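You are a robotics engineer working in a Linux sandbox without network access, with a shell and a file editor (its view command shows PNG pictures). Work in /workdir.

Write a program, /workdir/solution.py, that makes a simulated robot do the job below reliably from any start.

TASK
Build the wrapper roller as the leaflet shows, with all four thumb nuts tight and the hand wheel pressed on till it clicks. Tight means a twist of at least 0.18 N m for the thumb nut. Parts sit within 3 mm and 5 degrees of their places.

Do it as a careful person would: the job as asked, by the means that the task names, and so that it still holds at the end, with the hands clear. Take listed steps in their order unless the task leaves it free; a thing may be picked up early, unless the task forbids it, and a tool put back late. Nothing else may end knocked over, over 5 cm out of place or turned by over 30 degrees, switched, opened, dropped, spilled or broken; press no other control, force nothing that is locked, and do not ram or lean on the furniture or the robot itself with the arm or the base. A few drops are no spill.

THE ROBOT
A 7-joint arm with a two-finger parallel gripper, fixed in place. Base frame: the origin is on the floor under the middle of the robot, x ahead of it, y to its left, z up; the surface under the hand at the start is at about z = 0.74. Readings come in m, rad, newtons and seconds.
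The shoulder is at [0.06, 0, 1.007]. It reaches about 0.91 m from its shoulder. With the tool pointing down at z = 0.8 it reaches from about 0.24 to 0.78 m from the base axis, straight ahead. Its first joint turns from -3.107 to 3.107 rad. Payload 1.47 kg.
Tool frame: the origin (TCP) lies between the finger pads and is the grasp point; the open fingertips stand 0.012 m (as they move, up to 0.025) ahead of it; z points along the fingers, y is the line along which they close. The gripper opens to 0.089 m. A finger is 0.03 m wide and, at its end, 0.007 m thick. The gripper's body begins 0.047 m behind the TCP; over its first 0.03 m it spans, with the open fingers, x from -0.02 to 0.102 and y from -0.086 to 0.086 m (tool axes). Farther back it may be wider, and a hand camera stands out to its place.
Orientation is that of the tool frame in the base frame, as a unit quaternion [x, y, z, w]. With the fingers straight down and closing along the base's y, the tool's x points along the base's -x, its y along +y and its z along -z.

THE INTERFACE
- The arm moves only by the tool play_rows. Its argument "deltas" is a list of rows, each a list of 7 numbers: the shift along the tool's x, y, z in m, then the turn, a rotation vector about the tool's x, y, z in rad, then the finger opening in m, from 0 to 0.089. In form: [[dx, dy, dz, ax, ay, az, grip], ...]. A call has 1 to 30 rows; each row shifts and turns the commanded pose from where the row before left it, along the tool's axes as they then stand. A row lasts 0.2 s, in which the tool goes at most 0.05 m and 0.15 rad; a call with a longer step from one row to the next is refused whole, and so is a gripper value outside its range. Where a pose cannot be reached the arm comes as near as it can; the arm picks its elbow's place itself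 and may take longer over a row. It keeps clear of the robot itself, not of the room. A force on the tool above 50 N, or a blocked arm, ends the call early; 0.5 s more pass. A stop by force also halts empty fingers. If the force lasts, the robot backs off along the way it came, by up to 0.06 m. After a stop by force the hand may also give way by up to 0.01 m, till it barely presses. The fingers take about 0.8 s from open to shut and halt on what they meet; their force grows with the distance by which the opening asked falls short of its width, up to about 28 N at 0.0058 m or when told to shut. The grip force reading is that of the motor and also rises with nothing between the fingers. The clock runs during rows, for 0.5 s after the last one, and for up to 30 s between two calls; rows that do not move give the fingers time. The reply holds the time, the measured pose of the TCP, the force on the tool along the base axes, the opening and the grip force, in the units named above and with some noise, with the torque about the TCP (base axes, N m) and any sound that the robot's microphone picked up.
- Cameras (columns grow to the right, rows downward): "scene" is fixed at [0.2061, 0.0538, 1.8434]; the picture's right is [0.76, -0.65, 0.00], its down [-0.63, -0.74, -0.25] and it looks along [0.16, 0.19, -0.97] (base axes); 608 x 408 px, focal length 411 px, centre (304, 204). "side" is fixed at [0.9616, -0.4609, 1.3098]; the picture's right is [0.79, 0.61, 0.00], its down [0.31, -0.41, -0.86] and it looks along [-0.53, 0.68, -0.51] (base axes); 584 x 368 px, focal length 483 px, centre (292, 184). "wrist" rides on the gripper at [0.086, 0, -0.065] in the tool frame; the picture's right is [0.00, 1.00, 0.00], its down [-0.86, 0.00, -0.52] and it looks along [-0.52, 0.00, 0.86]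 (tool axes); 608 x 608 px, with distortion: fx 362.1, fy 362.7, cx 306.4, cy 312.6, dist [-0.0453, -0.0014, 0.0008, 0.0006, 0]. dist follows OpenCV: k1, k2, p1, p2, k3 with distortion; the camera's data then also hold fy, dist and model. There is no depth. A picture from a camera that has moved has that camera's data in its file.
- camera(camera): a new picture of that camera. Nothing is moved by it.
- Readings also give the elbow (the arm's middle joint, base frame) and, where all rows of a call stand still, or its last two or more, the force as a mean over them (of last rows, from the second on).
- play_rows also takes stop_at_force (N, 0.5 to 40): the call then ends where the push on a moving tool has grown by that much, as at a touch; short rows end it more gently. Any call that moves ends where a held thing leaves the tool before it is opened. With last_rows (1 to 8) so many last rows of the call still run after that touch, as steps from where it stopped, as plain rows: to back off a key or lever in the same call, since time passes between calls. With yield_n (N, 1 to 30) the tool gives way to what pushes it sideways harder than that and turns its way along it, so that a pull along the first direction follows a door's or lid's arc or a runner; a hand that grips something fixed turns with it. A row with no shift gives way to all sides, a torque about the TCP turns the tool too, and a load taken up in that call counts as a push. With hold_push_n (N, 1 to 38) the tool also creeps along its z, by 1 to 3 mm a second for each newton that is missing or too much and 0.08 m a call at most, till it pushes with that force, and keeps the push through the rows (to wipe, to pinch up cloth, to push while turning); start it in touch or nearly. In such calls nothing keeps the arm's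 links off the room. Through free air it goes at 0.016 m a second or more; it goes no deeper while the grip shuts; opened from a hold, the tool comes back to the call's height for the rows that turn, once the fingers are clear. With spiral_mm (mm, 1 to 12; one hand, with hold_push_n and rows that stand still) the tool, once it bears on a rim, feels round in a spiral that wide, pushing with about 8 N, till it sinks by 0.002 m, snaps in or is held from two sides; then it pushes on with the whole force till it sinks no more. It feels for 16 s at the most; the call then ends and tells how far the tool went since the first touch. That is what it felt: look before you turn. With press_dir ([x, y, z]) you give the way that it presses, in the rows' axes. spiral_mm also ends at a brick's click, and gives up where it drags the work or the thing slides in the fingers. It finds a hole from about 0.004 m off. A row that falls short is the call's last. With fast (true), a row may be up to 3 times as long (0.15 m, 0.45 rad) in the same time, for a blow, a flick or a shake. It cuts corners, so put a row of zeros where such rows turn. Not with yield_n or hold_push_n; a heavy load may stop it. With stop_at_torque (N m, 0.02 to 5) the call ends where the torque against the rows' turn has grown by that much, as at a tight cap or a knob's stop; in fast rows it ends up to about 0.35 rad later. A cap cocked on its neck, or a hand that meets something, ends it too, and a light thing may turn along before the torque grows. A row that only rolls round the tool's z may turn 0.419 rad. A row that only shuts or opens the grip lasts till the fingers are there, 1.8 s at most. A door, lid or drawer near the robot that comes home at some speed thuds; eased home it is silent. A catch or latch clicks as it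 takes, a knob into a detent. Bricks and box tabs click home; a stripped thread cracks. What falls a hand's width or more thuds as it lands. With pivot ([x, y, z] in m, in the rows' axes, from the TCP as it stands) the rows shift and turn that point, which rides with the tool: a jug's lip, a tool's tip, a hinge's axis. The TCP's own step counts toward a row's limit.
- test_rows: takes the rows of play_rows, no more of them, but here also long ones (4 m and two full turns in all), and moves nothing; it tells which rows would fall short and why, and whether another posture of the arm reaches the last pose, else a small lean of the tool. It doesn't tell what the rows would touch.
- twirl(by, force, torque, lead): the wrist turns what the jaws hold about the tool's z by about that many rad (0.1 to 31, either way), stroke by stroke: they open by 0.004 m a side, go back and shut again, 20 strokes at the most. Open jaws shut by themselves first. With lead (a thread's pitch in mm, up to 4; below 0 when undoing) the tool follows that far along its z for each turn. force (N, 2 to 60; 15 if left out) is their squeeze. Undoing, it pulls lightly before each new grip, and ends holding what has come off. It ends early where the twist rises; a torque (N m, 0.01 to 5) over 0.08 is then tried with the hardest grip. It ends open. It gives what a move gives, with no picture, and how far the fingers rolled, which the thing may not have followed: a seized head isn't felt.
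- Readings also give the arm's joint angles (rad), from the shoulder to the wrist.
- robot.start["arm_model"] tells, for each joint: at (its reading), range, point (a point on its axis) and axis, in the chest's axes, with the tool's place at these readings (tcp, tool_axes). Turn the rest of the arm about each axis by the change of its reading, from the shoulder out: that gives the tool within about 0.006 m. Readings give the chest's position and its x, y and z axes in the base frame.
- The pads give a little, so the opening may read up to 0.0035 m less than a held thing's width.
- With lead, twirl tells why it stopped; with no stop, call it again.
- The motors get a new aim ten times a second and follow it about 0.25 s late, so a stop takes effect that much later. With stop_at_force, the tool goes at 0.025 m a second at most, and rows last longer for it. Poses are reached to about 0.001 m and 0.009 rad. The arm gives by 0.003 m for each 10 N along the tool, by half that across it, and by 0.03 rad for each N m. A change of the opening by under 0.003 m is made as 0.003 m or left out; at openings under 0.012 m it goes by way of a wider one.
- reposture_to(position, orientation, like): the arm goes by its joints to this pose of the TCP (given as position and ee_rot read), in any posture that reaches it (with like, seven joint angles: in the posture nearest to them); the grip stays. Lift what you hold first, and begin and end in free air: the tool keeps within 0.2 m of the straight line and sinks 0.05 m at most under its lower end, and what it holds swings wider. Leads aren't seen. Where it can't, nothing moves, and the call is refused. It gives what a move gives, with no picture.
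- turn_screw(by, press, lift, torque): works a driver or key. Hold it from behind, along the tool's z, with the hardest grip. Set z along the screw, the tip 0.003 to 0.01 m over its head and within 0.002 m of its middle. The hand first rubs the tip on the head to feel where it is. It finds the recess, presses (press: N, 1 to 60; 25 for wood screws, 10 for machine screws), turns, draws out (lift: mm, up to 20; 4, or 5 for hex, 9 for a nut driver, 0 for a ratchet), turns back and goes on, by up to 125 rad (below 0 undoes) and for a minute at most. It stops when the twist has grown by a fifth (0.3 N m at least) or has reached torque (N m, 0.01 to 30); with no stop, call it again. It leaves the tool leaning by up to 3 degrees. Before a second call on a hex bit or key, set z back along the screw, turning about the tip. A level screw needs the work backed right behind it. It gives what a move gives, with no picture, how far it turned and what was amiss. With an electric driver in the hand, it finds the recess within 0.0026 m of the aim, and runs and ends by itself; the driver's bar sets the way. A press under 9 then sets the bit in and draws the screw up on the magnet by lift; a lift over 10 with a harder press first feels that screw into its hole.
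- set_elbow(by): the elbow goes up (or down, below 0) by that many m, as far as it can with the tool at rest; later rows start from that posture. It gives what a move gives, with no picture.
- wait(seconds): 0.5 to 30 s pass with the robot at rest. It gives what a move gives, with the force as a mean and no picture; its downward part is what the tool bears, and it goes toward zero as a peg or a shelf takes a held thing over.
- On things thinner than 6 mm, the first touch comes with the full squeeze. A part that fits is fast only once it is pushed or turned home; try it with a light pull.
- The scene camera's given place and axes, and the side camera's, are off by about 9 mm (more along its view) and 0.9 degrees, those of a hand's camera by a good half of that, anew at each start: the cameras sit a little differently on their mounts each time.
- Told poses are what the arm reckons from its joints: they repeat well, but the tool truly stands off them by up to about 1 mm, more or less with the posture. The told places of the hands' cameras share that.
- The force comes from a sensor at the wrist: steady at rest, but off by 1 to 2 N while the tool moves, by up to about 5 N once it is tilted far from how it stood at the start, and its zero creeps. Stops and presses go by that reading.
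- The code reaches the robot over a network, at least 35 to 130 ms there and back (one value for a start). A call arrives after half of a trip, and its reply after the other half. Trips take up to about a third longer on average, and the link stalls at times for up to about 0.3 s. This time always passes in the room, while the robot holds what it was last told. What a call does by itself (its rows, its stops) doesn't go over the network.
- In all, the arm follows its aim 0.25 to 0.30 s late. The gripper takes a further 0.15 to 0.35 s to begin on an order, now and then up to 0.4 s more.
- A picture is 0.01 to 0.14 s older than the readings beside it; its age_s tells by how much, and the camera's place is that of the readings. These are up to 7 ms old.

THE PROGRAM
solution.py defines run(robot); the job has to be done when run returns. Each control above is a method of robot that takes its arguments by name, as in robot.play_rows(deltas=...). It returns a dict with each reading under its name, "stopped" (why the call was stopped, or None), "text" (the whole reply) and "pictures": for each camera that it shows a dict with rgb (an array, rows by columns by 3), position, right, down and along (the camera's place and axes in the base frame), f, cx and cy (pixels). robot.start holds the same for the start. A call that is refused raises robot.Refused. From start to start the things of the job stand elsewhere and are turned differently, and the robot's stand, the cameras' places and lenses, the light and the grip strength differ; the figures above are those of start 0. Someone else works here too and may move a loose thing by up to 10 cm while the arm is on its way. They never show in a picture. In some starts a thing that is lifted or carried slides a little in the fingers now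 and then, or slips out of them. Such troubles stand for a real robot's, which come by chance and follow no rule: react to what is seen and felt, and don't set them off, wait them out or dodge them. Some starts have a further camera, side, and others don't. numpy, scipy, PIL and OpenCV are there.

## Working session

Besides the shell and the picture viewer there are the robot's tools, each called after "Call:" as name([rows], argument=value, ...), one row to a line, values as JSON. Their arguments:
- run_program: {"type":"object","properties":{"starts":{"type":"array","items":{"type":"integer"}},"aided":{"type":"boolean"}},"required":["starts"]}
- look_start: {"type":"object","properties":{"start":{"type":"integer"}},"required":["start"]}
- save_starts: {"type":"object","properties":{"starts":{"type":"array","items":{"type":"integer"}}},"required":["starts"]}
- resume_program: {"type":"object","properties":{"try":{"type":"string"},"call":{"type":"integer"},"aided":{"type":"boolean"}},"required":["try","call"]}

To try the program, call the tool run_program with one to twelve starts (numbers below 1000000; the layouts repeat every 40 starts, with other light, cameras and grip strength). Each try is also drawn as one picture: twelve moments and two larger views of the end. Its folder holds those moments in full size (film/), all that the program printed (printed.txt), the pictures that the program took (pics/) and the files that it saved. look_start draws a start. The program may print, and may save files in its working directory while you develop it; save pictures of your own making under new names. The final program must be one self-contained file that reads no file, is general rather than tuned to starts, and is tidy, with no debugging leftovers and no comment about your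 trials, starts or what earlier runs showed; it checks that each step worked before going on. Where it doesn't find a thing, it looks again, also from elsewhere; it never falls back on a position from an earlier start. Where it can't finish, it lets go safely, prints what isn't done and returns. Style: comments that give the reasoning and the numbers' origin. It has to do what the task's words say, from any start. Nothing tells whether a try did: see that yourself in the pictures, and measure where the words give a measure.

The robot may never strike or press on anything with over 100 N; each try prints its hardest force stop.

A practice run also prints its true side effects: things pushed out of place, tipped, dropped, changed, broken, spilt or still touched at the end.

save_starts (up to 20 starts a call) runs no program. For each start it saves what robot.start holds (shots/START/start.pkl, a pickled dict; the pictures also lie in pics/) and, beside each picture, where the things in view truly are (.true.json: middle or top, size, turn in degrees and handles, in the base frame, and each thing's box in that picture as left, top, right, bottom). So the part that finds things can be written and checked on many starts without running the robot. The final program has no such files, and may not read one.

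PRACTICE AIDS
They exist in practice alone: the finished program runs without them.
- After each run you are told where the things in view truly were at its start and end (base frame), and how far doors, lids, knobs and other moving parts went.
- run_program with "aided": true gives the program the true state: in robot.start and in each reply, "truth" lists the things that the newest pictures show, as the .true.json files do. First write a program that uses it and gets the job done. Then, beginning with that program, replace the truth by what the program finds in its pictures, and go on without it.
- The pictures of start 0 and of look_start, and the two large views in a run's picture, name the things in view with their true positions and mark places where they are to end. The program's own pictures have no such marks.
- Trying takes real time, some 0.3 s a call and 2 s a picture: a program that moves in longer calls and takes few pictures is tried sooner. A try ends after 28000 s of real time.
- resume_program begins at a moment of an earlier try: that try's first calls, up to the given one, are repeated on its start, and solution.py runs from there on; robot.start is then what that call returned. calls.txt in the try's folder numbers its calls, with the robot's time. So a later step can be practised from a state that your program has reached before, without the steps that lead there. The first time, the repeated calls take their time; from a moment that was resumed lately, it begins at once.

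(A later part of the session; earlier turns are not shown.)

```bash
cd /workdir; cat src/25_kinds.py
```

```text
# --------------------------------------------------------------------------
# The parts. Sizes were measured in pictures and by the fingers' opening.
# The first prism of each shape has the colour that the part is known by.
# --------------------------------------------------------------------------

TABLE = 740.0
BOTH = (-1, 1)
GROOVE = 5.2


def frame_shape():
    """Origin on the table between the towers, x to the hand wheel's end."""
    prisms = [box(-131.1, 111.1, -54.1, 71.3, 0, 14)]
    for x in (-85, 85):
        prisms.append(box(x - 7, x + 7, -12.5, 12.5, 14, 40))
        for s in BOTH:
            prisms += [box(x - 7, x + 7, 12.5 * s, 40 * s, 14, 118), rod(x, 28 * s, 3, 118, 138, corners=12)]
    for s in BOTH:
        prisms += [rod(45 * s, 52.6, 3, 14, 34, corners=12), rod(-120, 14 * s, 3, 14, 34, corners=12)]
    return Shape(prisms, step=2.5)


def bearing_shape(height, shafts):
    """Only the grooves for the shafts, at heights 0 or `height`, tell its top from its bottom."""
    prisms = [box(-7.45, 7.45, -11.9, 11.9, 0, height)]
    prisms += [box(7.45 * s, 10.3 * s, -15.8, 15.8, 0, height) for s in BOTH]
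    marks = []
    for z, s in itertools.product(shafts, BOTH):
        rim = mark([(10.3 * s, *p) for p in np.tile(circle(0, z, GROOVE, 32), (2, 1))[:33]], [s, 0, 0])
        marks += [rim[abs(rim[:, :2, 2].mean(1) - height / 2) < height / 2],
                  mark([(x, GROOVE * s, z) for x in (-10.3, 10.3)], UP if z else -UP)]
    return Shape(prisms, marks, 1.0, [rod(0, z, GROOVE, -11, 11, 'x') for z in shafts])


def roller_shape(shaft_end):
    """Origin on the axis, in the middle of the barrel."""
    return Shape([rod(0, 0, 14.5, -105, -97, 'x', 24), rod(0, 0, 14.7, -73, 73, 'x', 32),
                  rod(0, 0, 4.2, -97, shaft_end, 'x')], step=2.0)


def guard_shape():
    """Origin between the sleeves; the hollow side faces x."""
    sleeves = [rod(0, 14 * s, 8.9, 0, 24) for s in BOTH]
    return Shape([box(9.3, 20.3, -22.8, 22.8, 0, 99)] + sleeves, [hole(0, 14 * s, 4.3, 24) for s in BOTH])


def yoke_shape():
    prisms = [box(-6.5, 6.5, -11, 11, 8, 19.6), box(-6.8, 6.8, -28, 28, 0, 8)]
    prisms += [rod(0, 28 * s, 8.9, 0, 8) for s in BOTH]
    return Shape(prisms, [hole(0, 28 * s, 3.5, 8) for s in BOTH], 1.0)


def nut_shape():
    return Shape([rod(0, 0, 12.9, 6.4, 17.5, corners=24), rod(0, 0, 6.9, 0, 6.4)], [hole(0, 0, 3.1, 18)], 1.0)


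def feed_table_shape():
    prisms = [box(-66, 66, -25.7, 25.7, 55, 58), box(-35.5, 35.5, -15.4, 15.4, 0, 4.6)]
    for s in BOTH:
        prisms += [box(63.3 * s, 66 * s, -25.7, 25.7, 58, 74),
                   rod(45 * s, 0, 11.8, 0, 24), rod(45 * s, 0, 7.9, 24, 55)]
    return Shape(prisms, step=2.0)


def wheel_shape():
    """Origin in the middle of the disc; the handle points along x."""
    return Shape([rod(0, 0, 28, -9.5, 9.5, 'x', 32), rod(0, 17, 5.7, 9.5, 37, 'x')], [hole(0, 0, 6.9, -9.5, 'x', -1)])


def leaflet_shape():
    """An easel, 420 x 320 mm, that leans back by 30 degrees; its panels' grid shows it."""
    slope, facing = np.array([0, 0.5, 0.866]), np.array([0, -0.866, 0.5])
    lines = [[(-201, v), (201, v)] for v in (14, 101, 188)] + [[(u, 101), (u, 220)] for u in (-40, 121)]
    lines += [[(u, 14), (u, 220)] for u in (-201, -120, 41, 201)]
    marks = [mark([v * slope + [u, 0, 0] for u, v in line], facing) for line in lines]

    def sheet(u0, u1, v0, v1, proud):
        front = [v * slope[1:] + proud * facing[1:] for v in (v1, v0)]
        return Prism([v * slope[1:] - 2 * facing[1:] for v in (v0, v1)] + front, u0, u1, 'x')

    return Shape([sheet(47, 174, 18, 83, 0.1), sheet(-210, 210, 4, 320, 0)], marks, 4.0)


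def cradle_shape():
    """A roller's half of the wooden cradle, in the roller's axes."""
    chocks = [box(39 * a, 51 * a, 14 * b, 25 * b, -15, -4) for a in BOTH for b in BOTH]
    return Shape([box(-54, 54, -30, 30, -21, -15)] + chocks)


def rest_shape():
    """The block that the hand wheel stands in, in the wheel's axes."""
    walls = [box(10.5 * s, 30 * s, -35, 35, -32, -14) for s in BOTH]
    return Shape(walls + [box(-10.5, 10.5, 25 * s, 35 * s, -32, -14) for s in BOTH])


class Hold:
    """A way to hold a part: `tool` is the tool's pose in the part's axes,
    `point` the place in the tool's axes where the pads close on it."""

    def __init__(self, tool, point, width, cost):
        self.tool, self.point, self.width, self.cost = tool, point, width, cost


def holds(point, heading, width, bite, ahead=0.0, cost=0.0, leans=(0, 6, 12, 20, 28, 36, 45)):
    """The pads close on `point` from two sides `width` apart, and their tips reach
    `bite` beyond it. The point sits `ahead` of their middle, toward the camera."""
    grip = np.array([ahead, 0, tip_length(width) - bite])
    return [Hold(downward(point, np.radians(heading), np.radians(lean)) @ pose(*-grip), grip, width,
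                 cost + 0.12 * abs(lean)) for lean in sorted({s * lean for lean in leans for s in BOTH})]


def pinches(shape, up):
    """Holds for a part that lies anyhow, worked out from its shape: the pads close
    along one of its axes that lies about level, deep and near its centre of mass."""
    found, offsets = [], np.linspace(-1, 1, 11) * min(shape.radius / 2, 25)
    for across in np.vstack([np.eye(3), -np.eye(3)]):
        if abs(across @ up) > 0.45:
            continue
        x = np.cross(up, across) / norm(np.cross(up, across))
        for lean in np.radians(steps(-60, 60, 7.5)):
            axes = rigid(np.c_[x, across, np.cross(x, across)], shape.centre) @ spin([0, lean, 0])
            skin = apply(inv(axes), shape.skin)
            for aside, tips in itertools.product(offsets, offsets):
                P = skin - [aside, 0, tips]
                P = P[(abs(P[:, 0]) < 16) & (P[:, 2] < 0.5)]
                sides = [P[:, 1].min(initial=99), P[:, 1].max(initial=-99)]
                width = sides[1] - sides[0]
                # The pads are 30 mm wide and about 22 mm long.
                touches = [P[(abs(P[:, 1] - y) < 0.8) & (P[:, 2] > -22)] for y in sides]
                bite = min(np.minimum(15 - abs(Q[:, 0]), -Q[:, 2]).max(initial=0) for Q in touches)
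                if bite > 4 and 5 < width < 70 and P[:, 2].min() > -60:
                    one, other = (Q.mean(0) for Q in touches)
                    origin = np.array([0, np.mean(sides), -tip_length(width)])
                    lever = norm((one + [aside, 0, tips])[::2])
                    cost = 12 - min(bite, 10) + 0.15 * lever + norm((one - other)[::2]) + 0.06 * abs(np.degrees(lean))
                    found.append(Hold(axes @ pose(aside, 0, tips) @ pose(*origin), (one + other) / 2 - origin, width, cost))
    return sorted(found, key=lambda h: h.cost)


def turns(axis, degrees, cost=0.0):
    """Turns after which a part serves just as well, each with its cost."""
    return [(spin(np.radians(d) * np.array(axis)), cost * abs(d)) for d in degrees]


ONE_WAY, BOTH_WAYS = turns(UP, [0]), turns(UP, [0, 180])


def lying(shape, up):
    """The shape's pose on a level top, with its own direction `up` upward."""
    axis = np.cross(up, UP) + [0, 1e-9, 0]
    T = spin(axis / norm(axis) * np.arccos(up[2] / norm(up)))
    return shifted(T, -apply(T, shape.corners)[:, 2].min() * UP)


class Kind:
    """`stance` is the shape's pose over the table as it is laid out; `stances` are
    those in which it can lie on the bare table, the handiest first. It goes to its
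    seat in a straight line from `entry`, given in the frame's axes. It is let go
    `early` mm before the seat, or up to `slack` more where the hand is stopped."""

    def __init__(self, name, count, colour, shape, holds=(), entry=None, alike=ONE_WAY, ups=(UP,),
                 stand=None, height=0, early=0, slack=2.5):
        self.name, self.count, self.colour, self.shape = name, count, colour, shape
        self.holds, self.entry = sorted(holds, key=lambda h: h.cost), np.array(entry, float)
        self.alike, self.stand, self.stance = alike, stand, pose(z=height)
        self.early, self.slack = early, slack
        self.stances = [lying(shape, up) for up in ups]
        # The turn about the vertical after which it looks the same.
        self.period = 2 * np.pi / sum(S[2, 2] > 0.9999 for S, _ in alike)


def bearing(name, colour, height, shafts, tips, ahead, entry, early, slack):
    """Held across the flanges, as deep as the pads go: their tips are `tips` over its foot.
    So it is let go in the slot before the hand meets the posts or the roller below, and
    slides the rest. A leaning tool takes it higher up; across the ends it is only moved."""
    bite = (height - tips) / 2
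    ways = (holds([0, 0, tips + bite], 90, 20.8, bite, ahead) + holds([0, 0, height - 3], 90, 20.8, 7, ahead, 4)
            + holds([0, 0, height - 3], 0, 31.6, 7, cost=6))
    alike, ups = BOTH_WAYS, [UP, (1, 0, 0), (0, 1, 0), -UP]
    if len(shafts) == 2:
        alike, ups = alike + [(spin([np.pi, 0, 0], height / 2 * UP) @ S, 0) for S, _ in alike], ups[:3]
    return Kind(name + ' bearing', 2, colour, bearing_shape(height, shafts), ways, entry * UP, alike, ups,
                early=early, slack=slack)


def roller(name, colour, shaft_end, entry):
    ways = holds([0, 0, 0], 0, 29.6, 9, leans=(0, 6, 12)) + holds([0, 0, 0], 180, 29.6, 9, leans=(0, 6, 12))
    return Kind(name + ' roller', 1, colour, roller_shape(shaft_end), ways, entry * UP,
                turns([1, 0, 0], range(-24, 25, 4), 0.15), stand=cradle_shape(), height=21, slack=5)


FRAME = Kind('frame', 1, 'red', frame_shape())
PLATE = FRAME.shape.prisms[0]
LEAFLET = Kind('leaflet', 1, 'red', leaflet_shape())
# Each entry starts 6 mm clear of the posts, studs, pins or gears that the part meets.
# The brass bearing sits so deep that the palm, which is off centre, must pass between the studs.
BRASS = bearing('brass', 'yellow', 18, [18], tips=4, ahead=4, entry=84, early=8, slack=17)
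WHITE = bearing('white', 'white', 31, [0, 31], tips=7, ahead=0, entry=66, early=12, slack=6)
BLACK = bearing('black', 'black', 28, [0], tips=6, ahead=0, entry=35, early=12, slack=6)
DRIVE = roller('drive', 'blue', 120, 71)
UPPER = roller('upper', 'yellow', 98, 40)
GUARD = Kind('gear guard', 1, 'teal', guard_shape(),
             [h for heading in (0, 180) for h in holds([10, 0, 87], heading, 46, 10)]
             + [h for heading in (90, 270) for h in holds([14.8, 0, 87], heading, 11, 10, cost=4)], 95 * UP,
             ups=[UP, (-1, 0, 0), (1, 0, -0.25), (0, 1, 0), (0, -1, 0), -UP])
YOKE = Kind('yoke', 2, 'grey', yoke_shape(),
            holds([0, 0, 12], 90, 14, 8) + holds([0, 0, 17], 90, 14, 7, cost=4) + holds([0, 0, 16], 0, 22, 6, cost=6),
            26 * UP, BOTH_WAYS, [UP, (1, 0, -0.1), -UP, (0, 0.45, -1)])
NUT = Kind('thumb nut', 4, 'black', nut_shape(), holds([0, 0, 13], 0, 26, 6), 12 * UP,
           turns(UP, range(0, 360, 15)), [UP, (1, 0, 0), (1, 0, 1), -UP])
FEED = Kind('feed table', 1, 'grey', feed_table_shape(),
            holds([0, 0, 56.5], 0, 52, 5.5) + holds([30, 0, 56.5], 0, 52, 5.5, cost=3)
            + holds([64.6, 0, 72], 90, 2.7, 6, cost=6) + holds([64.6, 0, 72], 270, 2.7, 6, cost=6),
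            26 * UP, BOTH_WAYS, [UP, (0, 1, 0.18), (1, 0, 0.16), -UP])
WHEEL = Kind('hand wheel', 1, 'black', wheel_shape(),
             [h for heading in (0, 180) for x in (4, 8) for h in holds([x, 0, 0], heading, 55.6, 8, cost=x / 4)],
             [26, 0, 0], turns([1, 0, 0], range(-180, 180, 10), 0.3), [(1, 0, 0), UP, (-1, 0.7, 0)], rest_shape(), 32.3)
PARTS = [DRIVE, UPPER, FEED, GUARD, WHEEL, YOKE, BRASS, WHITE, BLACK, NUT]

# The leaflet's steps, with each seat in the frame's axes. A nut's seat is
# where its thread begins; 6 turns of 1 mm bring it down onto the yoke.
TOWERS = (-85, 85)
NUT_DOWN = 126.0
STEPS = ([(BRASS, pose(x, 0, 40)) for x in TOWERS] + [(DRIVE, pose(z=57))]
         + [(WHITE, pose(x, 0, 58)) for x in TOWERS] + [(UPPER, pose(z=88))]
         + [(BLACK, pose(x, 0, 89)) for x in TOWERS] + [(GUARD, pose(-120, 0, 14))]
         + [(YOKE, pose(x, 0, 118)) for x in TOWERS]
         + [(NUT, pose(x, 28 * s, NUT_DOWN + 6)) for x in TOWERS for s in BOTH]
         + [(FEED, pose(0, 52.6, 14)), (WHEEL, pose(112, 0, 57))])


class Thing:
    """Something in the room. `seat` is its pose in the frame once it is built in."""

    def __init__(self, kind, T):
        self.kind, self.shape, self.pose = kind, kind.shape, T
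        self.seat = self.stand = None
        self.unsure = self.tight = False
        self.relays = 0

    def middle(self):
        return apply(self.pose, self.shape.middle)

    def skin(self):
        return apply(self.pose, self.shape.skin)

    def upright(self):
        return self.pose[2, 2] > 0.97

    def overlaps(self, other):
        if norm(self.middle() - other.middle()) > self.shape.radius + other.shape.radius:
            return False
        return np.mean(other.shape.holds(apply(inv(other.pose), self.skin()))) > 0.05
```

```bash
cd /workdir; cat src/30_vision.py
```

```text
# --------------------------------------------------------------------------
# Seeing: shapes are matched to the edges in the wrist camera's pictures
# --------------------------------------------------------------------------

# How far a fit may move a thing, as spreads along and about its axes.
ON_TABLE = np.array([10, 10, 0.3, 1e-4, 1e-4, 0.3])
LEVEL = ON_TABLE * [1, 1, 0.01, 1, 1, 1]
MOUNT_SPREAD = np.array([6, 6, 6, 0.012, 0.012, 0.012])
WIDE_SEARCH = (12, 10, 8, 6, 4, 3, 2, 2)        # pixels round an edge's expected place
LOWEST_ROW = 545        # below it, the gripper's body can be in the picture
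# Ranges of log brightness, red over blue and green over both, against the table.
COLOURS = {'red': [(-3, 1), (0.25, 3), (-3, -0.12)], 'yellow': [(-2, 1), (0.3, 3), (0.04, 1)],
           'blue': [(-2, 0), (-3, -0.27), (-1, 0.1)], 'teal': [(-2, 1), (-3, -0.25), (0.1, 1)],
           'black': [(-4, -0.5), (-0.45, 0.45), (-0.2, 0.2)], 'white': [(-0.3, 1), (-0.4, -0.03), (-0.12, 0.12)],
           'grey': [(-0.8, 0.7), (-0.45, -0.02), (-0.15, 0.1)]}


def sample(image, uv):
    uv = uv.astype(np.float32)
    return cv2.remap(image, uv[..., 0], uv[..., 1], cv2.INTER_LINEAR, borderMode=cv2.BORDER_REPLICATE)


def edge_field(image, faint):
    """Edge directions as unit vectors of twice their angle, so that it does
    not matter which side is brighter. They fade out below the `faint` slope."""
    gx, gy = (cv2.Sobel(image, -1, 1 - k, k, scale=1 / 8) for k in (0, 1))
    xx, yy, xy = (cv2.transform(a * b, np.ones((1, 3))) for a, b in ((gx, gx), (gy, gy), (gx, gy)))
    return np.stack([xx - yy, 2 * xy]) / (xx + yy + faint ** 2)


class View:
    """A picture, freed of distortion, with the tool's pose and opening."""

    def __init__(self, picture, tool, opening):
        self.K = np.array([[picture['f'], 0, picture['cx']],
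                           [0, picture.get('fy', picture['f']), picture['cy']], [0, 0, 1]])
        rgb = np.array(picture['rgb'], np.float32)
        grid = cv2.initUndistortRectifyMap(self.K, np.array(picture.get('dist', [0.0] * 5)), None,
                                           self.K, rgb.shape[1::-1], cv2.CV_32FC1)
        self.rgb = cv2.GaussianBlur(cv2.remap(rgb, *grid, cv2.INTER_CUBIC).clip(0, 255), (0, 0), 0.6)
        # The root lifts the faint edges of black parts.
        self.image = 16 * np.sqrt(self.rgb + 8)
        # Colours count against the table's round about, which takes out light and cast.
        table = cv2.medianBlur(cv2.resize(self.rgb, None, fx=1 / 8, fy=1 / 8).astype(np.uint8), 25)
        ratio = np.log((self.rgb + 2) / (cv2.resize(table, rgb.shape[1::-1]) + np.float32(2)))
        self.tint = cv2.transform(ratio, np.array([[1 / 3, 1 / 3, 1 / 3], [1, 0, -1], [-0.5, 1, -0.5]]))
        self.tool, self.fingers = tool, finger_shape(round(opening))

    def pixels(self, P):
        return (P / P[:, 2:].clip(1)) @ self.K[:2].T

    def of_colour(self, name):
        return cv2.inRange(self.tint, *np.array(COLOURS[name], float).T) / np.float32(255)

    def nearest_edges(self, uv, normals, reach):
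        """For each pixel, the way along its normal to the likeliest edge, and
        that edge's weight from 0 to 1."""
        along = np.arange(-reach - 1, reach + 1.1, 0.5)
        lines = uv[:, None] + normals[:, None] * along[:, None]
        aside = normals[:, None, ::-1] * [-1, 1]
        profile = sum(sample(self.image, lines + k * aside) for k in (-1, 0, 1)) / 3
        slope = norm(profile[:, 2:] - profile[:, :-2], axis=2)
        before, peak, after, along = slope[:, :-2], slope[:, 1:-1], slope[:, 2:], along[2:-2]
        merit = np.sqrt(peak) * np.exp(-0.5 * (along / (0.6 * reach)) ** 2)
        merit *= (peak > before) & (peak >= after) & (peak > 3)
        best = np.arange(len(uv)), merit.argmax(1)
        fine = 0.25 * (before - after)[best] / (before - 2 * peak + after)[best].clip(None, -1e-6)
        return along[best[1]] + fine.clip(-0.5, 0.5), (merit[best] > 0) * (peak[best] / 18).clip(0, 1)


class Sight:
    """Knows the camera's place on the hand and the things that may hide others."""

    def __init__(self, mount):
        self.mount = self.told_mount = mount
        self.things = []

    def camera(self, view):
        return view.tool @ self.mount

    def shown(self, X, view, but=None):
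        """Which points lie in the picture, behind no finger and no known thing."""
        camera = self.camera(view)
        P = apply(inv(camera), X)
        u, v = view.pixels(P).T
        shown = (P[:, 2] > 30) & (u > 4) & (u < view.rgb.shape[1] - 5) & (v > 4) & (v < LOWEST_ROW)
        others = [(t.shape, t.pose) for t in self.things if t is not but]
        for shape, T in [(view.fingers, view.tool)] + others:
            if shown.any():
                shown[shown] = ~shape.hides(apply(inv(T), X[shown]), apply(inv(T), camera[:3, 3]))
        return shown

    def edges(self, thing, view):
        """The thing's edge points in view: in its own and the camera's axes,
        with their normals in the picture and a weight by their length there."""
        M = inv(self.camera(view)) @ thing.pose
        i = thing.shape.outline(inv(M)[:3, 3])
        i = i[self.shown(apply(thing.pose, thing.shape.points[i]), view, thing)]
        X = thing.shape.points[i]
        run = view.pixels(apply(M, X + thing.shape.spans[i])) - view.pixels(apply(M, X))
        length = norm(run, axis=1) + 1e-9
        return X, apply(M, X), run[:, ::-1] * [1, -1] / length[:, None], (length / 3).clip(0, 1)

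    def fit(self, thing, views, spread=ON_TABLE, reaches=(4, 3, 2, 2), axes=None, calibrate=False):
        """Moves the thing onto the pictures' edges, which are looked for
        within `reaches` pixels in turn. `spread` holds along `axes` (level ones
        through the thing by default). To `calibrate` moves the camera too."""
        axes = pose(*thing.pose[:3, 3]) if axes is None else axes
        start = thing.pose
        stiffness = np.r_[spread, MOUNT_SPREAD * (1 if calibrate else 1e-6)] ** -2.0
        for reach in reaches:
            rows, gaps, weights = [], [], []
            for view in views:
                X, P, normals, weight = self.edges(thing, view)
                if len(X):
                    gap, strength = view.nearest_edges(view.pixels(P), normals, reach)
                    # Pixels along the normal for each mm that the point moves before the camera.
                    g = normals * np.diag(view.K)[:2] / P[:, 2:]
                    g = np.c_[g, -(g * P[:, :2]).sum(1) / P[:, 2]]
                    h, Q = g @ (inv(self.camera(view)) @ axes)[:3, :3], apply(inv(axes) @ thing.pose, X)
                    rows.append(np.c_[h, np.cross(Q, h), -g, -np.cross(P, g)])
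                    gaps.append(gap)
                    weights.append(weight * strength)
            if not rows:
                return
            J, gaps, weights = np.vstack(rows), np.concatenate(gaps), np.concatenate(weights)
            moved = [inv(axes) @ thing.pose @ inv(start) @ axes, inv(self.told_mount) @ self.mount]
            so_far = np.r_[moved[0][:3, 3], rotvec(moved[0]), np.r_[moved[1][:3, 3], rotvec(moved[1])] * calibrate]
            change = np.zeros(12)
            for scale in reach * np.array([0.6, 0.4, 0.3, 0.25, 0.2, 0.2]):
                # Errors along one edge are alike, so each point counts as a tenth of a measurement.
                w = 0.1 * weights / (1 + ((gaps - J @ change) / scale) ** 2)
                change = np.linalg.solve((J.T * w) @ J + np.diag(stiffness), (J.T * w) @ gaps - stiffness * so_far)
            thing.pose = axes @ twist(change[:6]) @ inv(axes) @ thing.pose
            if calibrate:
                self.mount = self.mount @ twist(change[6:])

    def support(self, thing, views):
        """How well the pictures' edges run along the thing's: 1 at best, about
        0 where it is not. Little of it in view counts for little."""
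        total, amount = 0.0, 8.0
        for view in views:
            _, P, normals, weight = self.edges(thing, view)
            if len(P):
                uv = view.pixels(P)[:, None]
                across, along = (norm(np.diff(sample(view.image, uv + d[:, None] * [[-1], [1]]), axis=1)[:, 0], axis=1)
                                 for d in (normals, normals[:, ::-1] * [-1, 1]))
                total += weight @ ((across ** 2 - along ** 2) / (across ** 2 + along ** 2 + 5 ** 2))
                amount += weight.sum()
        return total / amount

    def best_fit(self, thing, views, starts, spread=ON_TABLE, reaches=WIDE_SEARCH[2:], axes=None):
        """Fits from each start and leaves the thing at the best; returns its support."""
        options = []
        for start in starts:
            thing.pose = start
            self.fit(thing, views, spread, reaches, axes)
            options.append((self.support(thing, views), thing.pose))
        support, thing.pose = max(options, key=lambda o: o[0])
        return support

    def colour_share(self, thing, views):
        """How much of the thing's first prism shows in its kind's colour."""
        skin, hits = thing.shape.prisms[0].skin(thing.shape.radius / 12), [0]
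        for view in views:
            M = inv(self.camera(view)) @ thing.pose
            X = skin[self.shown(apply(thing.pose, skin), view, thing) & ~thing.shape.hides(skin, inv(M)[:3, 3])]
            if len(X):
                hits += list(sample(view.of_colour(thing.kind.colour), view.pixels(apply(M, X))[None])[0])
        return np.mean(hits)

    def plan_field(self, layers, corner, cells, cell, height):
        """The edges and the colour of all views, laid onto a level plane. What
        truly lies at its height falls into one place; all else thins out."""
        grid = np.array([[cell, 0, corner[0]], [0, cell, corner[1]], [0, 0, height], [0, 0, 1]])
        field, count = np.zeros((3, cells, cells), np.float32), np.full((cells, cells), 0.3, np.float32)
        for view, layer, free in layers:
            H = view.K @ inv(self.camera(view))[:3] @ grid
            flags = cv2.INTER_LINEAR | cv2.WARP_INVERSE_MAP
            seen = cv2.warpPerspective(free, H, (cells, cells), flags=flags)
            x, y, w, h = cv2.boundingRect(seen)
            if min(w, h) > 3:
                plan = cv2.warpPerspective(layer, H @ [[1, 0, x], [0, 1, y], [0, 0, 1]], (w, h), flags=flags)
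                part = np.s_[..., y:y + h, x:x + w]
                field[part] += np.array([*edge_field(plan[..., :3], 3.0), plan[..., 3]]) * seen[part]
                count[part] += seen[part]
        return field / count

    def covered(self, view, shapes):
        """The picture's mask of the given shapes at their poses, and of the hand."""
        mask = np.zeros(view.rgb.shape[:2], np.uint8)
        mask[LOWEST_ROW:] = mask[:3] = mask[:, :3] = mask[:, -3:] = 1
        for shape, T in [(view.fingers, view.tool)] + shapes:
            for prism in shape.prisms:
                ends = apply(inv(self.camera(view)) @ T, prism.edges[:, :2].reshape(-1, 3)).reshape(-1, 2, 3)
                P = np.linspace(ends[:, 0], ends[:, 1], 8).reshape(-1, 3)
                if (P[:, 2] > 20).sum() > 2:
                    cv2.fillConvexPoly(mask, cv2.convexHull(view.pixels(P[P[:, 2] > 20]).astype(np.int32)), 1)
        return mask

    def candidates(self, kind, stance, views, centre, reach, count):
        """The poses on the table, within `reach` of `centre`, at which the
        outline and colour of a kind, as seen from above, match best."""
        shape, zenith = kind.shape, apply(inv(stance), 1e5 * UP + [1, 2, 0])
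        cell = float(np.clip(shape.radius / 25, 1.6, 3))
        i = shape.outline(zenith)
        i = i[apply(stance, shape.points[i])[:, 2] < 140]       # higher up, few views overlap
        spans = shape.spans[i] @ stance[:3, :3].T
        lengths = norm(spans[:, :2], axis=1)
        chosen = np.searchsorted(np.cumsum(lengths), np.linspace(0.005, 0.995, 70) * lengths.sum())
        angles = np.arctan2(spans[chosen, 1], spans[chosen, 0])
        top = shape.prisms[0].skin(shape.radius / 12)
        top = top[~shape.hides(top, zenith) & shape.holds(top - zenith / norm(zenith))]
        X = apply(stance, np.vstack([shape.points[i[chosen]], top[np.linspace(0, len(top) - 1, 23).astype(int)]]))
        levels = np.round(X[:, 2] / (2 * cell))
        radius = norm(X[:, :2], axis=1).max()
        inner, rim = int(2 * reach / cell), int(radius / cell) + 2
        corner = np.array(centre[:2]) - reach - rim * cell
        layers = []
        for view in views:
            blur = 0.4 * cell * view.K[0, 0] / (self.camera(view)[2, 3] - TABLE)
            layer = cv2.GaussianBlur(np.dstack([view.image, view.of_colour(kind.colour)]), (0, 0), blur)
            layers.append((view, layer, 1 - cv2.dilate(self.covered(view, []), np.ones((7, 7)))))
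        fields = {level: self.plan_field(layers, corner, inner + 2 * rim, cell, TABLE + X[levels == level, 2].mean())
                  for level in set(levels)}
        best, best_yaw = np.full((inner, inner), -1e3, np.float32), np.zeros((inner, inner), np.float32)
        for yaw in steps(0, kind.period if stance is kind.stance else 2 * np.pi, 1.5 * cell / radius)[:-1]:
            places = np.round(apply(pose(yaw=yaw), X)[:, :2] / cell).astype(int) + rim
            shares = [(-np.cos(2 * a), -np.sin(2 * a), 0) for a in angles + yaw] + [(0, 0, 1)] * 23
            score = np.zeros_like(best)
            for (x, y), level, share in zip(places, levels, shares):
                for k in np.flatnonzero(share):
                    cv2.scaleAdd(fields[level][k, y:y + inner, x:x + inner], share[k], score, score)
            best_yaw[score > best] = yaw
            best = np.maximum(best, score)
        ys, xs = np.nonzero(best == cv2.dilate(best, np.ones((5, 5))))
        first = np.argsort(-best[ys, xs])[:count]
        return [pose(*(corner + (np.array([x, y]) + rim) * cell), TABLE, best_yaw[y, x]) @ stance
                for x, y in zip(xs[first], ys[first])]

    def middle_of(self, colour, views):
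        """The median place on the table of all that has a colour."""
        places = [np.zeros((1, 3))]
        for view in views:
            v, u = np.nonzero(view.of_colour(colour)[:LOWEST_ROW])
            camera = self.camera(view)
            rays = np.c_[u, v, np.ones(len(u))] @ inv(view.K).T @ camera[:3, :3].T
            places.append(camera[:3, 3] + rays * (TABLE - camera[2, 3]) / rays[:, 2:])
        return np.median(np.vstack(places), 0)

    def find_frame(self, views):
        """The frame, with the camera's true place fitted along with it. From
        above it looks much the same after half a turn, so both ways are tried."""
        options = []
        for T in self.candidates(FRAME, FRAME.stance, views, self.middle_of('red', views), 250, 2):
            for turn in (0, np.pi):
                frame, self.mount = Thing(FRAME, T @ spin(turn * UP, FRAME.shape.middle)), self.told_mount
                self.fit(frame, views, LEVEL, WIDE_SEARCH, calibrate=True)
                options.append((self.support(frame, views), frame, self.mount))
        support, frame, self.mount = max(options, key=lambda o: o[0])
        return frame if support > 0.5 else None

    def find(self, kind, views, centre, reach, stances=None, colour=0.3):
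        """The things of a kind that the pictures show and that are not known
        yet, best first."""
        found = []
        for stance in stances or [kind.stance]:
            for T in self.candidates(kind, stance, views, centre, reach, 5 + 3 * kind.count):
                thing = Thing(kind, T)
                support = self.best_fit(thing, views, [T], reaches=(10, 8, 6, 4, 3, 2)[2 * (kind.shape.radius < 100):])
                if support > 0.4 and self.colour_share(thing, views) > colour:
                    found.append((support, thing))
        apart = []
        for _, thing in sorted(found, key=lambda o: -o[0]):
            if not any(thing.overlaps(other) for other in self.things + apart):
                apart.append(thing)
        return apart

    def strangers(self, views, cleared):
        """Points in things of unknown shape: places that every view shows in
        another colour than the table's, and that have such places under them.
        `cleared` is a polygon within which none is looked for."""
        plan = np.stack(np.meshgrid(steps(-300, 1000, 6), steps(-900, 900, 6)), -1)
        outside = cleared.depth(np.c_[plan.reshape(-1, 2), np.zeros(plan.size // 2)]).reshape(plan.shape[:2]) < -10
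        maps = []
        for view in views:
            known = cv2.dilate(self.covered(view, [(t.shape, t.pose) for t in self.things]), np.ones((9, 9)))
            odd = (abs(cv2.GaussianBlur(view.tint, (0, 0), 1)) > [0.6, 0.25, 0.12]).any(2) & (known == 0)
            odd = cv2.dilate(odd.astype(np.uint8), np.ones((9, 9)))
            maps.append(np.where(known > 0, 0, np.where(odd > 0, 1, -100)))
        points, standing = [], outside.astype(np.uint8)
        for z in TABLE + steps(10, 250, 10):
            X = np.c_[plan[standing > 0], np.full(standing.sum(), z)]
            votes = np.zeros(len(X))
            for view, verdicts in zip(views, maps):
                u, v = view.pixels(apply(inv(self.camera(view)), X)).astype(int).T
                votes += verdicts[v.clip(0, len(verdicts) - 1), u.clip(0, verdicts.shape[1] - 1)]
            points.append(X[votes >= 2])
            standing[standing > 0] = votes >= 2
            standing = cv2.dilate(standing, np.ones((3, 3))) * outside
        return np.vstack(points)
```

```bash
cd /workdir; cat src/40_arm.py src/45_plan.py
```

```text
# --------------------------------------------------------------------------
# The arm
# --------------------------------------------------------------------------

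# Link sizes, as they follow from the joints' places in the arm's model.
SHOULDER = np.array([60.0, 0.0, 1007.0])
UPPER_ARM, FOREARM = 297.7, 351.2
FOREARM_CRANK = 0.223               # the forearm's own axis against its chord
WRIST_BACK, WRIST_ASIDE = 247.0, 76.0   # the sixth joint, seen from the TCP
ROLL_LIMIT = 2.9                    # the last joint ends at 3.05 rad


def azimuth_of(point):
    return np.arctan2(point[1], point[0] - SHOULDER[0])


def polar(T):
    """A tool pose as azimuth, radius, height, lean (2) and roll. Straight
    lines in these swing round the robot and never cross the wrist's stop."""
    azimuth = azimuth_of(T[:3, 3])
    local = pose(yaw=-azimuth) @ T
    axis = np.cross(-UP, local[:3, 2])
    lean = axis / max(norm(axis), 1e-9) * np.arccos(np.clip(-local[2, 2], -1, 1))
    return np.array([azimuth, norm(T[:2, 3] - SHOULDER[:2]), T[2, 3], *lean[:2], yaw_of(spin(-lean) @ local)])


def from_polar(p):
    azimuth, radius, z, lean_x, lean_y, roll = p
    turned = spin([lean_x, lean_y, 0]) @ downward([0, 0, 0], roll + np.pi)
    return pose(*SHOULDER[:2], 0, azimuth) @ shifted(turned, [radius, 0, z])


def posture(T):
    """The sixth joint's place, seen from the shoulder, and the forearm's direction, with the elbow up."""
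    z = T[:3, 2]
    d = T[:3, 3] - WRIST_BACK * z - SHOULDER
    across = d - (d @ z) * z
    wrist = d - WRIST_ASIDE * across / norm(across)
    span = norm(wrist)
    bend = np.arccos(min(1.0, (span ** 2 + FOREARM ** 2 - UPPER_ARM ** 2) / (2 * span * FOREARM)))
    pitch = np.arcsin(wrist[2] / span) - bend - FOREARM_CRANK
    return wrist, np.r_[np.cos(pitch) * wrist[:2] / norm(wrist[:2]), np.sin(pitch)]


def arm_boxes(T):
    """Cubes round the wrist and the forearm, in the tool's axes."""
    wrist, forearm = posture(T)
    middles = apply(inv(T), SHOULDER + wrist - np.outer([0, 90, 180], forearm))
    return np.repeat(middles, 2, 1) + [-48, 48] * 3


def spare_reach(T):
    """How many mm the elbow could still stretch; negative where the pose is
    out of reach, folds the wrist too far or lies beyond the wrist's roll."""
    wrist, forearm = posture(T)
    roll = np.arctan2(forearm @ T[:3, 1], forearm @ T[:3, 0])
    plain_roll = polar(T)[5]
    if max(abs(roll), abs(plain_roll)) > ROLL_LIMIT or abs(roll - plain_roll) > 1.2:
        return -1e3
    if forearm @ T[:3, 2] > 0.97 or norm(wrist[:2]) < 175:
        return -1e3
    return UPPER_ARM + FOREARM - norm(wrist)


def within_reach(T):
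    """The pose, leant outward about the TCP as far as its reach needs."""
    p = polar(T)
    for _ in range(25):
        if not -500 < spare_reach(from_polar(p)) < 8:
            break
        p[4] -= 0.02
    return from_polar(p)


def arc(a, b):
    """Row-sized steps from one polar pose to another, all within reach."""
    d = b - a
    length = norm([d[0] * max(a[1], b[1]), d[1], d[2]])
    n = int(np.ceil(max(length / 38, (abs(d[0] + d[5]) + norm(d[3:5])) / 0.13)))
    return [within_reach(from_polar(a + d * (i + 1) / n)) for i in range(n)]


def swing(start, goal, height, radius=1e3):
    """The way between two poses at a height, drawn in to `radius` meanwhile."""
    a, b = polar(start), polar(goal)
    a[2], b[2] = max(a[2], height), max(b[2], height)
    drawn_in = [np.r_[p[0], min(p[1], radius), p[2:]] for p in (a, b)]
    corners = [a] + drawn_in + [b]
    return [within_reach(from_polar(a))] + [T for p, q in zip(corners, corners[1:]) for T in arc(p, q)]


class Setback(Exception):
    """A step did not work; the program looks again and tries anew."""


class Unfinished(Exception):
    """The job cannot be carried on."""


class Arm:
    """Moves the tool by rows. Rows add up on the commanded pose, so that is
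    kept here (`aim`) beside the measured one (`pose`)."""

    def __init__(self, robot):
        self.robot = robot
        self.heard = ''
        self.load = 0.0         # the width of what the fingers hold
        self.read(robot.start)
        self.aim, self.grip = self.pose, WIDEST

    def read(self, reply):
        self.reply = reply
        self.pose = rigid(Rotation.from_quat(reply['ee_rot']).as_matrix(), 1e3 * np.array(reply['position']))
        self.opening = 1e3 * reply['opening']
        self.heard += ''.join(line for line in reply['text'].splitlines() if line.startswith('heard'))
        if self.load and (self.opening < self.load / 2 or 'left the tool' in str(reply['stopped'])):
            self.load, self.aim = 0.0, self.pose
            raise Setback('a part slipped out of the fingers')

    def play(self, rows, **options):
        """True if the rows ran to their end."""
        self.read(self.robot.play_rows(deltas=np.array(rows, float).tolist(), **options))
        ended = not self.reply['stopped']
        if not ended or 'hold_push_n' in options or norm(self.pose[:3, 3] - self.aim[:3, 3]) > 8:
            self.aim = self.pose
        return ended

    def feel(self, *goals, step=40.0, **options):
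        """Straight lines through the goals; False if something stops the tool.
        Rows stay under the 50 mm and 0.15 rad that are allowed."""
        rows, aims, last = [], [], self.aim
        for goal in goals:
            n = int(max(norm(goal[:3, 3] - last[:3, 3]) / step, norm(rotvec(inv(last) @ goal)) / 0.14)) + 1
            for T in [between(last, goal, (i + 1) / n) for i in range(n)]:
                d = inv(last) @ T
                rows.append([*d[:3, 3] / 1e3, *rotvec(d), self.grip / 1e3])
                aims.append(T)
                last = T
        for i in range(0, len(rows), 30):
            self.aim = aims[i:i + 30][-1]
            if not self.play(rows[i:i + 30], **options):
                return False
        return True

    def move(self, *goals, **options):
        if not self.feel(*goals, **options):
            raise Setback(f"a move was stopped: {self.reply['stopped']}")

    def rest(self):
        """After a move the arm creeps on by a mm or so."""
        self.read(self.robot.wait(seconds=0.5))

    def settle(self, goal):
        """Brings the measured pose onto the goal, which a plain move misses by up to 1 mm."""
        for _ in range(4):
            self.rest()
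            error = inv(self.pose) @ goal
            if norm(error[:3, 3]) < 0.35 and norm(rotvec(error)) < 0.005:
                break
            self.aim = self.pose
            self.move(goal, stop_at_force=8)
        self.aim = self.pose

    def travel(self, way, goal):
        """Up to the way's start, along it and down to the goal."""
        way = arc(polar(self.aim), polar(way[0])) + way[1:]
        for i in range(0, len(way), 18):
            self.move(*way[i:i + 18])
            self.raise_elbow()
        # A few mrad of error in `aim` grow to mm over a swing; take most of that back.
        self.aim = between(self.aim, self.pose, 0.7)
        self.move(*arc(polar(self.aim), polar(goal))[:-1], goal)

    def raise_elbow(self):
        """Rows let the elbow wander sideways, which eats into the wrist's roll."""
        q = [float(angle) for angle in self.reply['joint angles']]
        if abs(q[2]) > 0.25:
            q[0], q[2], q[4], q[6] = float(polar(self.aim)[0]), 0.0, 0.0, float(-polar(self.aim)[5])
            with contextlib.suppress(self.robot.Refused):
                self.read(self.robot.reposture_to(
                    position=(self.aim[:3, 3] / 1e3).tolist(), like=q,
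                    orientation=Rotation.from_matrix(self.aim[:3, :3]).as_quat().tolist()))

    def fingers(self, opening):
        if min(opening, WIDEST) != self.grip:
            self.grip = min(opening, WIDEST)
            self.play([[0, 0, 0, 0, 0, 0, self.grip / 1e3]])

    def spiral(self, direction):
        """Feels round for the hole while pressing along a direction of the room."""
        self.play([[0, 0, 0, 0, 0, 0, self.grip / 1e3]] * 3, hold_push_n=10, spiral_mm=3,
                  press_dir=(direction @ self.pose[:3, :3]).tolist())

    def twirl(self, angle, torque):
        """Screws down by an angle; returns why it ended early, if it did."""
        self.read(self.robot.twirl(by=angle, torque=torque))
        self.aim, self.grip = self.pose, self.opening
        return self.reply['stopped'] or ''


# --------------------------------------------------------------------------
# Planning: which hold, which way, which view
# --------------------------------------------------------------------------

AMPLE = 12.0            # more room than this brings nothing
SPARE_REACH = 6.0       # nearer to full stretch the arm gets sluggish
GAPE = 12.0             # the fingers open this much wider than what they take
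LEAST_DIP = 0.46        # the tool points at least 27 degrees under the level
HOOK_OPENING = 50.0     # the fingers, as they go down behind the frame's plate
NO_POINTS = np.zeros((0, 3))


class Obstacles:
    """Points that the hand keeps away from. Near the things that it works
    on (`close`), whose place is known best, 6 mm less will do."""

    def __init__(self, things, strangers, close=()):
        skins = [t.skin() for t in things] + [strangers]
        slack = [6.0 if t in close else -4.0 if t.kind is LEAFLET else 0.0 for t in things] + [3.0]
        order = np.argsort(np.vstack(skins)[:, 2])
        self.points, self.slack = np.vstack(skins)[order], np.repeat(slack, [len(X) for X in skins])[order]

    def room(self, tool, boxes):
        """The least gap between the hand's boxes and anything else."""
        if tool[2, 2] > -0.9:
            boxes = np.vstack([boxes, arm_boxes(tool)])
        lowest = floor_gap(tool, boxes)
        first = np.searchsorted(self.points[:, 2], lowest - 25)
        P, slack, room = apply(inv(tool), self.points[first:]), self.slack[first:], min(25, 3 * (lowest - TABLE))
        low, high = boxes[:, 0::2], boxes[:, 1::2]
        near = ((P > low.min(0) - 25) & (P < high.max(0) + 25)).all(1)
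        gaps = np.maximum(low - P[near, None], P[near, None] - high).max(2).min(1) + slack[near]
        return gaps.min(initial=room)

    def merit(self, tools, boxes, need):
        """The room at the tightest of some poses; None if it or the reach falls short."""
        least = AMPLE
        if tools[0][2, 2] > -LEAST_DIP or any(spare_reach(tool) < SPARE_REACH for tool in tools):
            return None
        for tool in tools:
            least = min(least, self.room(tool, boxes))
            if least < need:
                return None
        return least


def best(options):
    """Of pairs of merit and choice, the best that has a merit; else None."""
    return max((o for o in options if o and o[0] is not None), key=lambda o: o[0], default=None)


def best_turn(kind, T, hold, way, gape, obstacles, need):
    """The merit of the best among a part's like poses, and the tool's pose for it."""
    found, tools = None, [(cost, T @ turn @ hold.tool) for turn, cost in kind.alike]
    # Other things being equal, keep the wrist in the middle of its roll.
    tools = [(cost + 0.3 * abs(polar(tool)[5]), tool) for cost, tool in tools if tool[2, 2] < -LEAST_DIP]
    for cost, tool in sorted(tools, key=lambda o: o[0]):
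        if found and found[0] >= AMPLE - cost:
            break
        merit = obstacles.merit(way(tool), hand_boxes(hold.width + gape), need)
        found = best([found, merit and (merit - cost, tool)])
    return found


def pick_way(tool):
    return [tool, shifted(tool, 25 * UP), tool @ pose(z=-35), tool @ pose(z=-70)]


def clear_of_table(T, ways):
    """Of the holds of a part at a pose over z = 0, the best for each direction of the tool."""
    found = {}
    for hold in ways:
        tool = T @ hold.tool
        if tool[2, 2] < -LEAST_DIP and floor_gap(tool, hand_boxes(hold.width)) > 2:
            found.setdefault((hold.tool[:3, :3].round(2) + 0.0).tobytes() + bytes([int(hold.width)]), hold)
    return list(found.values())


def holds_of(thing):
    if thing.upright():
        return thing.kind.holds
    T = shifted(thing.pose, -TABLE * UP)
    return [h for h in pinches(thing.shape, T[2, :3]) if floor_gap(T @ h.tool, hand_boxes(h.width)) > 2]


def turnings(thing, ways):
    """Ways to bring a part nearer to its handiest stance, best first: the hold, the
    pose in which it is let go and the stance that it then takes. The hand leans one
    way to take it and the other way to put it; the last 14 degrees it may fall."""
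    shape, up, home = thing.shape, thing.pose[2, :3], thing.kind.stances[0][2, :3]
    options = []
    for stance in thing.kind.stances:
        goal = stance[2, :3]
        if goal @ home > up @ home - 0.2:
            rest, short, shorter = (lying(shape, goal + share * up) for share in (0, 0.25, 0.4))
            falls_home = goal @ up < 0.5 and apply(shorter, shape.centre)[2] > apply(short, shape.centre)[2]
            for extra, T in enumerate([rest, short][:1 + falls_home]):
                options += [(hold.cost + extra + 8 * (T @ hold.tool)[2, 2] - 30 * goal @ home, hold, T, stance)
                            for hold in clear_of_table(T, ways)]
    return [o[1:] for o in sorted(options, key=lambda o: o[0])]


def onward_holds(kind, stance):
    """Some holds with which the work would go on from a stance."""
    thing, home = Thing(kind, pose(z=TABLE) @ stance), kind.stances[0][2, :3]
    if stance is kind.stances[0]:
        return clear_of_table(stance, holds_of(thing))[:1]
    return [hold for hold, _, goal in turnings(thing, holds_of(thing)) if (goal - stance)[2, :3] @ home > 0.2][:4]


def reach_to_nuts(F):
    """The reach to spare at the farthest nut of a frame at this pose. Other parts
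    can be put in with a leaning tool, but the nuts are twirled by an upright one."""
    places = [apply(F @ seat, [0, 0, 35]) for kind, seat in STEPS if kind is NUT]
    return min(spare_reach(downward(place, azimuth_of(place) + np.pi)) for place in places)


class Plan:
    """Take the thing with the tool at `grasp`, and bring it to `goal`: a pose
    in the frame's axes, or on the table for a stop on the way."""

    def __init__(self, thing, hold, grasp, release, frame=None):
        self.thing, self.hold, self.frame, self.tries = thing, hold, frame, 0
        self.in_hand = self.as_taken = inv(grasp) @ thing.pose
        self.goal = (inv(frame.pose) if frame else pose()) @ release @ self.in_hand

    def grasp(self):
        return self.thing.pose @ inv(self.in_hand)

    def release(self):
        return (self.frame.pose if self.frame else pose()) @ self.goal @ inv(self.in_hand)

    def follow(self, tool):
        self.thing.pose = tool @ self.in_hand
        return self.thing


class Planner:
    def __init__(self, sight):
        self.sight = sight
        self.strangers = NO_POINTS
        self.patch = None           # where the parts were laid out: surely table

    def obstacles(self, but=None, close=()):
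        return Obstacles([t for t in self.sight.things if t is not but], self.strangers, close)

    def built(self, thing):
        return self.obstacles(thing, [t for t in self.sight.things if t.seat is not None])

    def direct(self, thing, frame, seat, need):
        """The best plan that brings the thing to its seat in one go."""
        kind, chosen = thing.kind, None
        if not thing.upright() and thing.pose[2, :3] @ kind.stances[0][2, :3] < 0.97:
            return None
        around, built = self.obstacles(close=[thing, thing.stand]), self.built(thing)
        way_in = np.outer(steps(kind.early / norm(kind.entry), 1, 0.3), frame.pose[:3, :3] @ kind.entry)
        ways = holds_of(thing)
        for hold in ways if thing.upright() else clear_of_table(kind.stances[0], ways):
            if chosen and chosen[0] >= 2 * AMPLE - hold.cost:
                break
            put = best_turn(kind, frame.pose @ seat, hold, lambda T: [shifted(T, d) for d in way_in], 1, built, 4.5)
            take = put and best_turn(kind, thing.pose, hold, pick_way, GAPE, around, need)
            if take:
                chosen = best([chosen, (take[0] + put[0] - hold.cost, Plan(thing, hold, take[1], put[1], frame))])
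        return chosen and chosen[1]

    def spots(self, thing, avoid):
        """Free places on the table within easy reach, the near and roomy ones first."""
        X = np.stack(np.meshgrid(steps(-300, 800, 15), steps(-700, 700, 15), [TABLE]), -1).reshape(-1, 3)
        radius = norm(X[:, :2] - SHOULDER[:2], axis=1)
        X = X[(self.patch.depth(X) > thing.shape.radius) & (radius > 360) & (radius < 660)]
        points = np.vstack([self.obstacles(thing).points, avoid])
        gaps = cKDTree(points[:, :2]).query(X[:, :2])[0] - thing.shape.radius
        order = np.argsort(norm(X - thing.middle(), axis=1) / 30 - gaps.clip(None, 60))
        return X[order[gaps[order] > 0]][:80:5]

    def put_down(self, thing, hold, grasp, rest, stance, onward, spots):
        """A plan that lets the thing go at one of the spots, turned so that it can be taken again."""
        around, boxes = self.obstacles(thing), hand_boxes(hold.width + GAPE)
        for spot in spots:
            places = [pose(*spot, yaw) @ pose(*-apply(rest, thing.shape.middle)[:2]) for yaw in steps(0, 6, 0.3)]
            found = None
            for place in sorted(places, key=lambda P: abs(polar(P @ rest @ hold.tool)[5])):
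                release = place @ rest @ hold.tool
                if around.merit(pick_way(release), boxes, 5):
                    again = best(best_turn(thing.kind, place @ stance, h, pick_way, GAPE, around, 5) for h in onward)
                    found = best([found, (again and again[0] if onward else 0, release)])
                if found and found[0] > AMPLE - 1:
                    break
            if found:
                return Plan(thing, hold, grasp, found[1])
        return None

    def relay(self, thing, need, avoid=NO_POINTS):
        """A plan that sets the thing down where and how it is easier to take."""
        around, spots, onward = self.obstacles(close=[thing, thing.stand]), self.spots(thing, avoid), {}
        for hold, rest, stance in turnings(thing, holds_of(thing)):
            take = best_turn(thing.kind, thing.pose, hold, pick_way, GAPE, around, need)
            if take:
                if id(stance) not in onward:
                    onward[id(stance)] = onward_holds(thing.kind, stance)
                plan = self.put_down(thing, hold, take[1], rest, stance, onward[id(stance)], spots)
                if plan:
                    return plan
        return None

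    def put_away(self, held):
        """A plan that gets a part out of the hand, however it sits there."""
        thing, spots = held.thing, self.spots(held.thing, NO_POINTS)
        hold = Hold(inv(held.in_hand), held.hold.point, held.hold.width, 0)
        plans = (self.put_down(thing, hold, thing.pose @ hold.tool, rest, stance, onward, spots)
                 for _, rest, stance in turnings(thing, [hold]) + [(hold, lying(thing.shape, thing.pose[2, :3]), None)]
                 for onward in ([] if stance is None else onward_holds(thing.kind, stance), []))
        plan = next(filter(None, plans), None)
        if not plan:
            raise Unfinished(f'there is no place for the {thing.kind.name}')
        return plan

    def pull(self, frame):
        """The tool's pose with its fingertips 13 mm behind the frame's plate, and the
        least pull that brings all nuts within reach; None if there is no such way."""
        side = np.sign((frame.pose[:3, 3] - SHOULDER) @ frame.pose[:3, 1])
        inward, around = -side * frame.pose[:3, 1], self.obstacles(close=[frame])
        distance = next((d for d in range(2, 140, 2) if reach_to_nuts(shifted(frame.pose, d * inward)) > 10), None)
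        behind = apply(frame.pose, [-5, side * ((side * PLATE.corners[:, 1]).max() + 13), 2.5])
        for lean in np.radians([20, 25, 15, 30, 10, 35]) if distance else []:
            tool = downward(behind, np.arctan2(inward[1], inward[0]), -lean) @ pose(15, 0, -tip_length(HOOK_OPENING))
            if around.merit([tool, shifted(tool, 25 * UP)], hand_boxes(HOOK_OPENING), 5):
                return tool, distance * inward
        return None

    def route(self, start, goal, opening, load=None):
        """The lowest swing that keeps the hand and its load clear of everything."""
        around, boxes = self.obstacles(load), hand_boxes(round(opening))
        if load:
            corners = apply(inv(start) @ load.pose, load.shape.corners)
            boxes = np.vstack([boxes, np.c_[corners.min(0), corners.max(0)].ravel()])
        lowest, options = max(start[2, 3], goal[2, 3]), []
        for height, radius in itertools.product(steps(lowest, max(lowest, 1150), 20), (1e3, 560)):
            way = swing(start, goal, height, radius)
            room = min(around.room(between(A, B, share), boxes)
                       for A, B in zip(way, way[1:] + way[-1:]) for share in (0, 0.5))
            if room > 18:
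                return way
            options.append((room - height / 50, way))
        return best(options)[1]

    def eyes(self, target, distance, tilts, headings):
        """Poses within reach and clear of everything from which the camera looks at a point."""
        around, mount = self.obstacles(), self.sight.mount
        for heading, tilt in itertools.product(np.radians(headings), np.radians(tilts)):
            tool = downward([0, 0, 0], azimuth_of(target) + heading, tilt)
            tool = shifted(tool, target - apply(tool @ mount, [0, 0, distance]))
            if spare_reach(tool) > 10 and around.room(tool, SWEEP) > 12:
                yield tool
```

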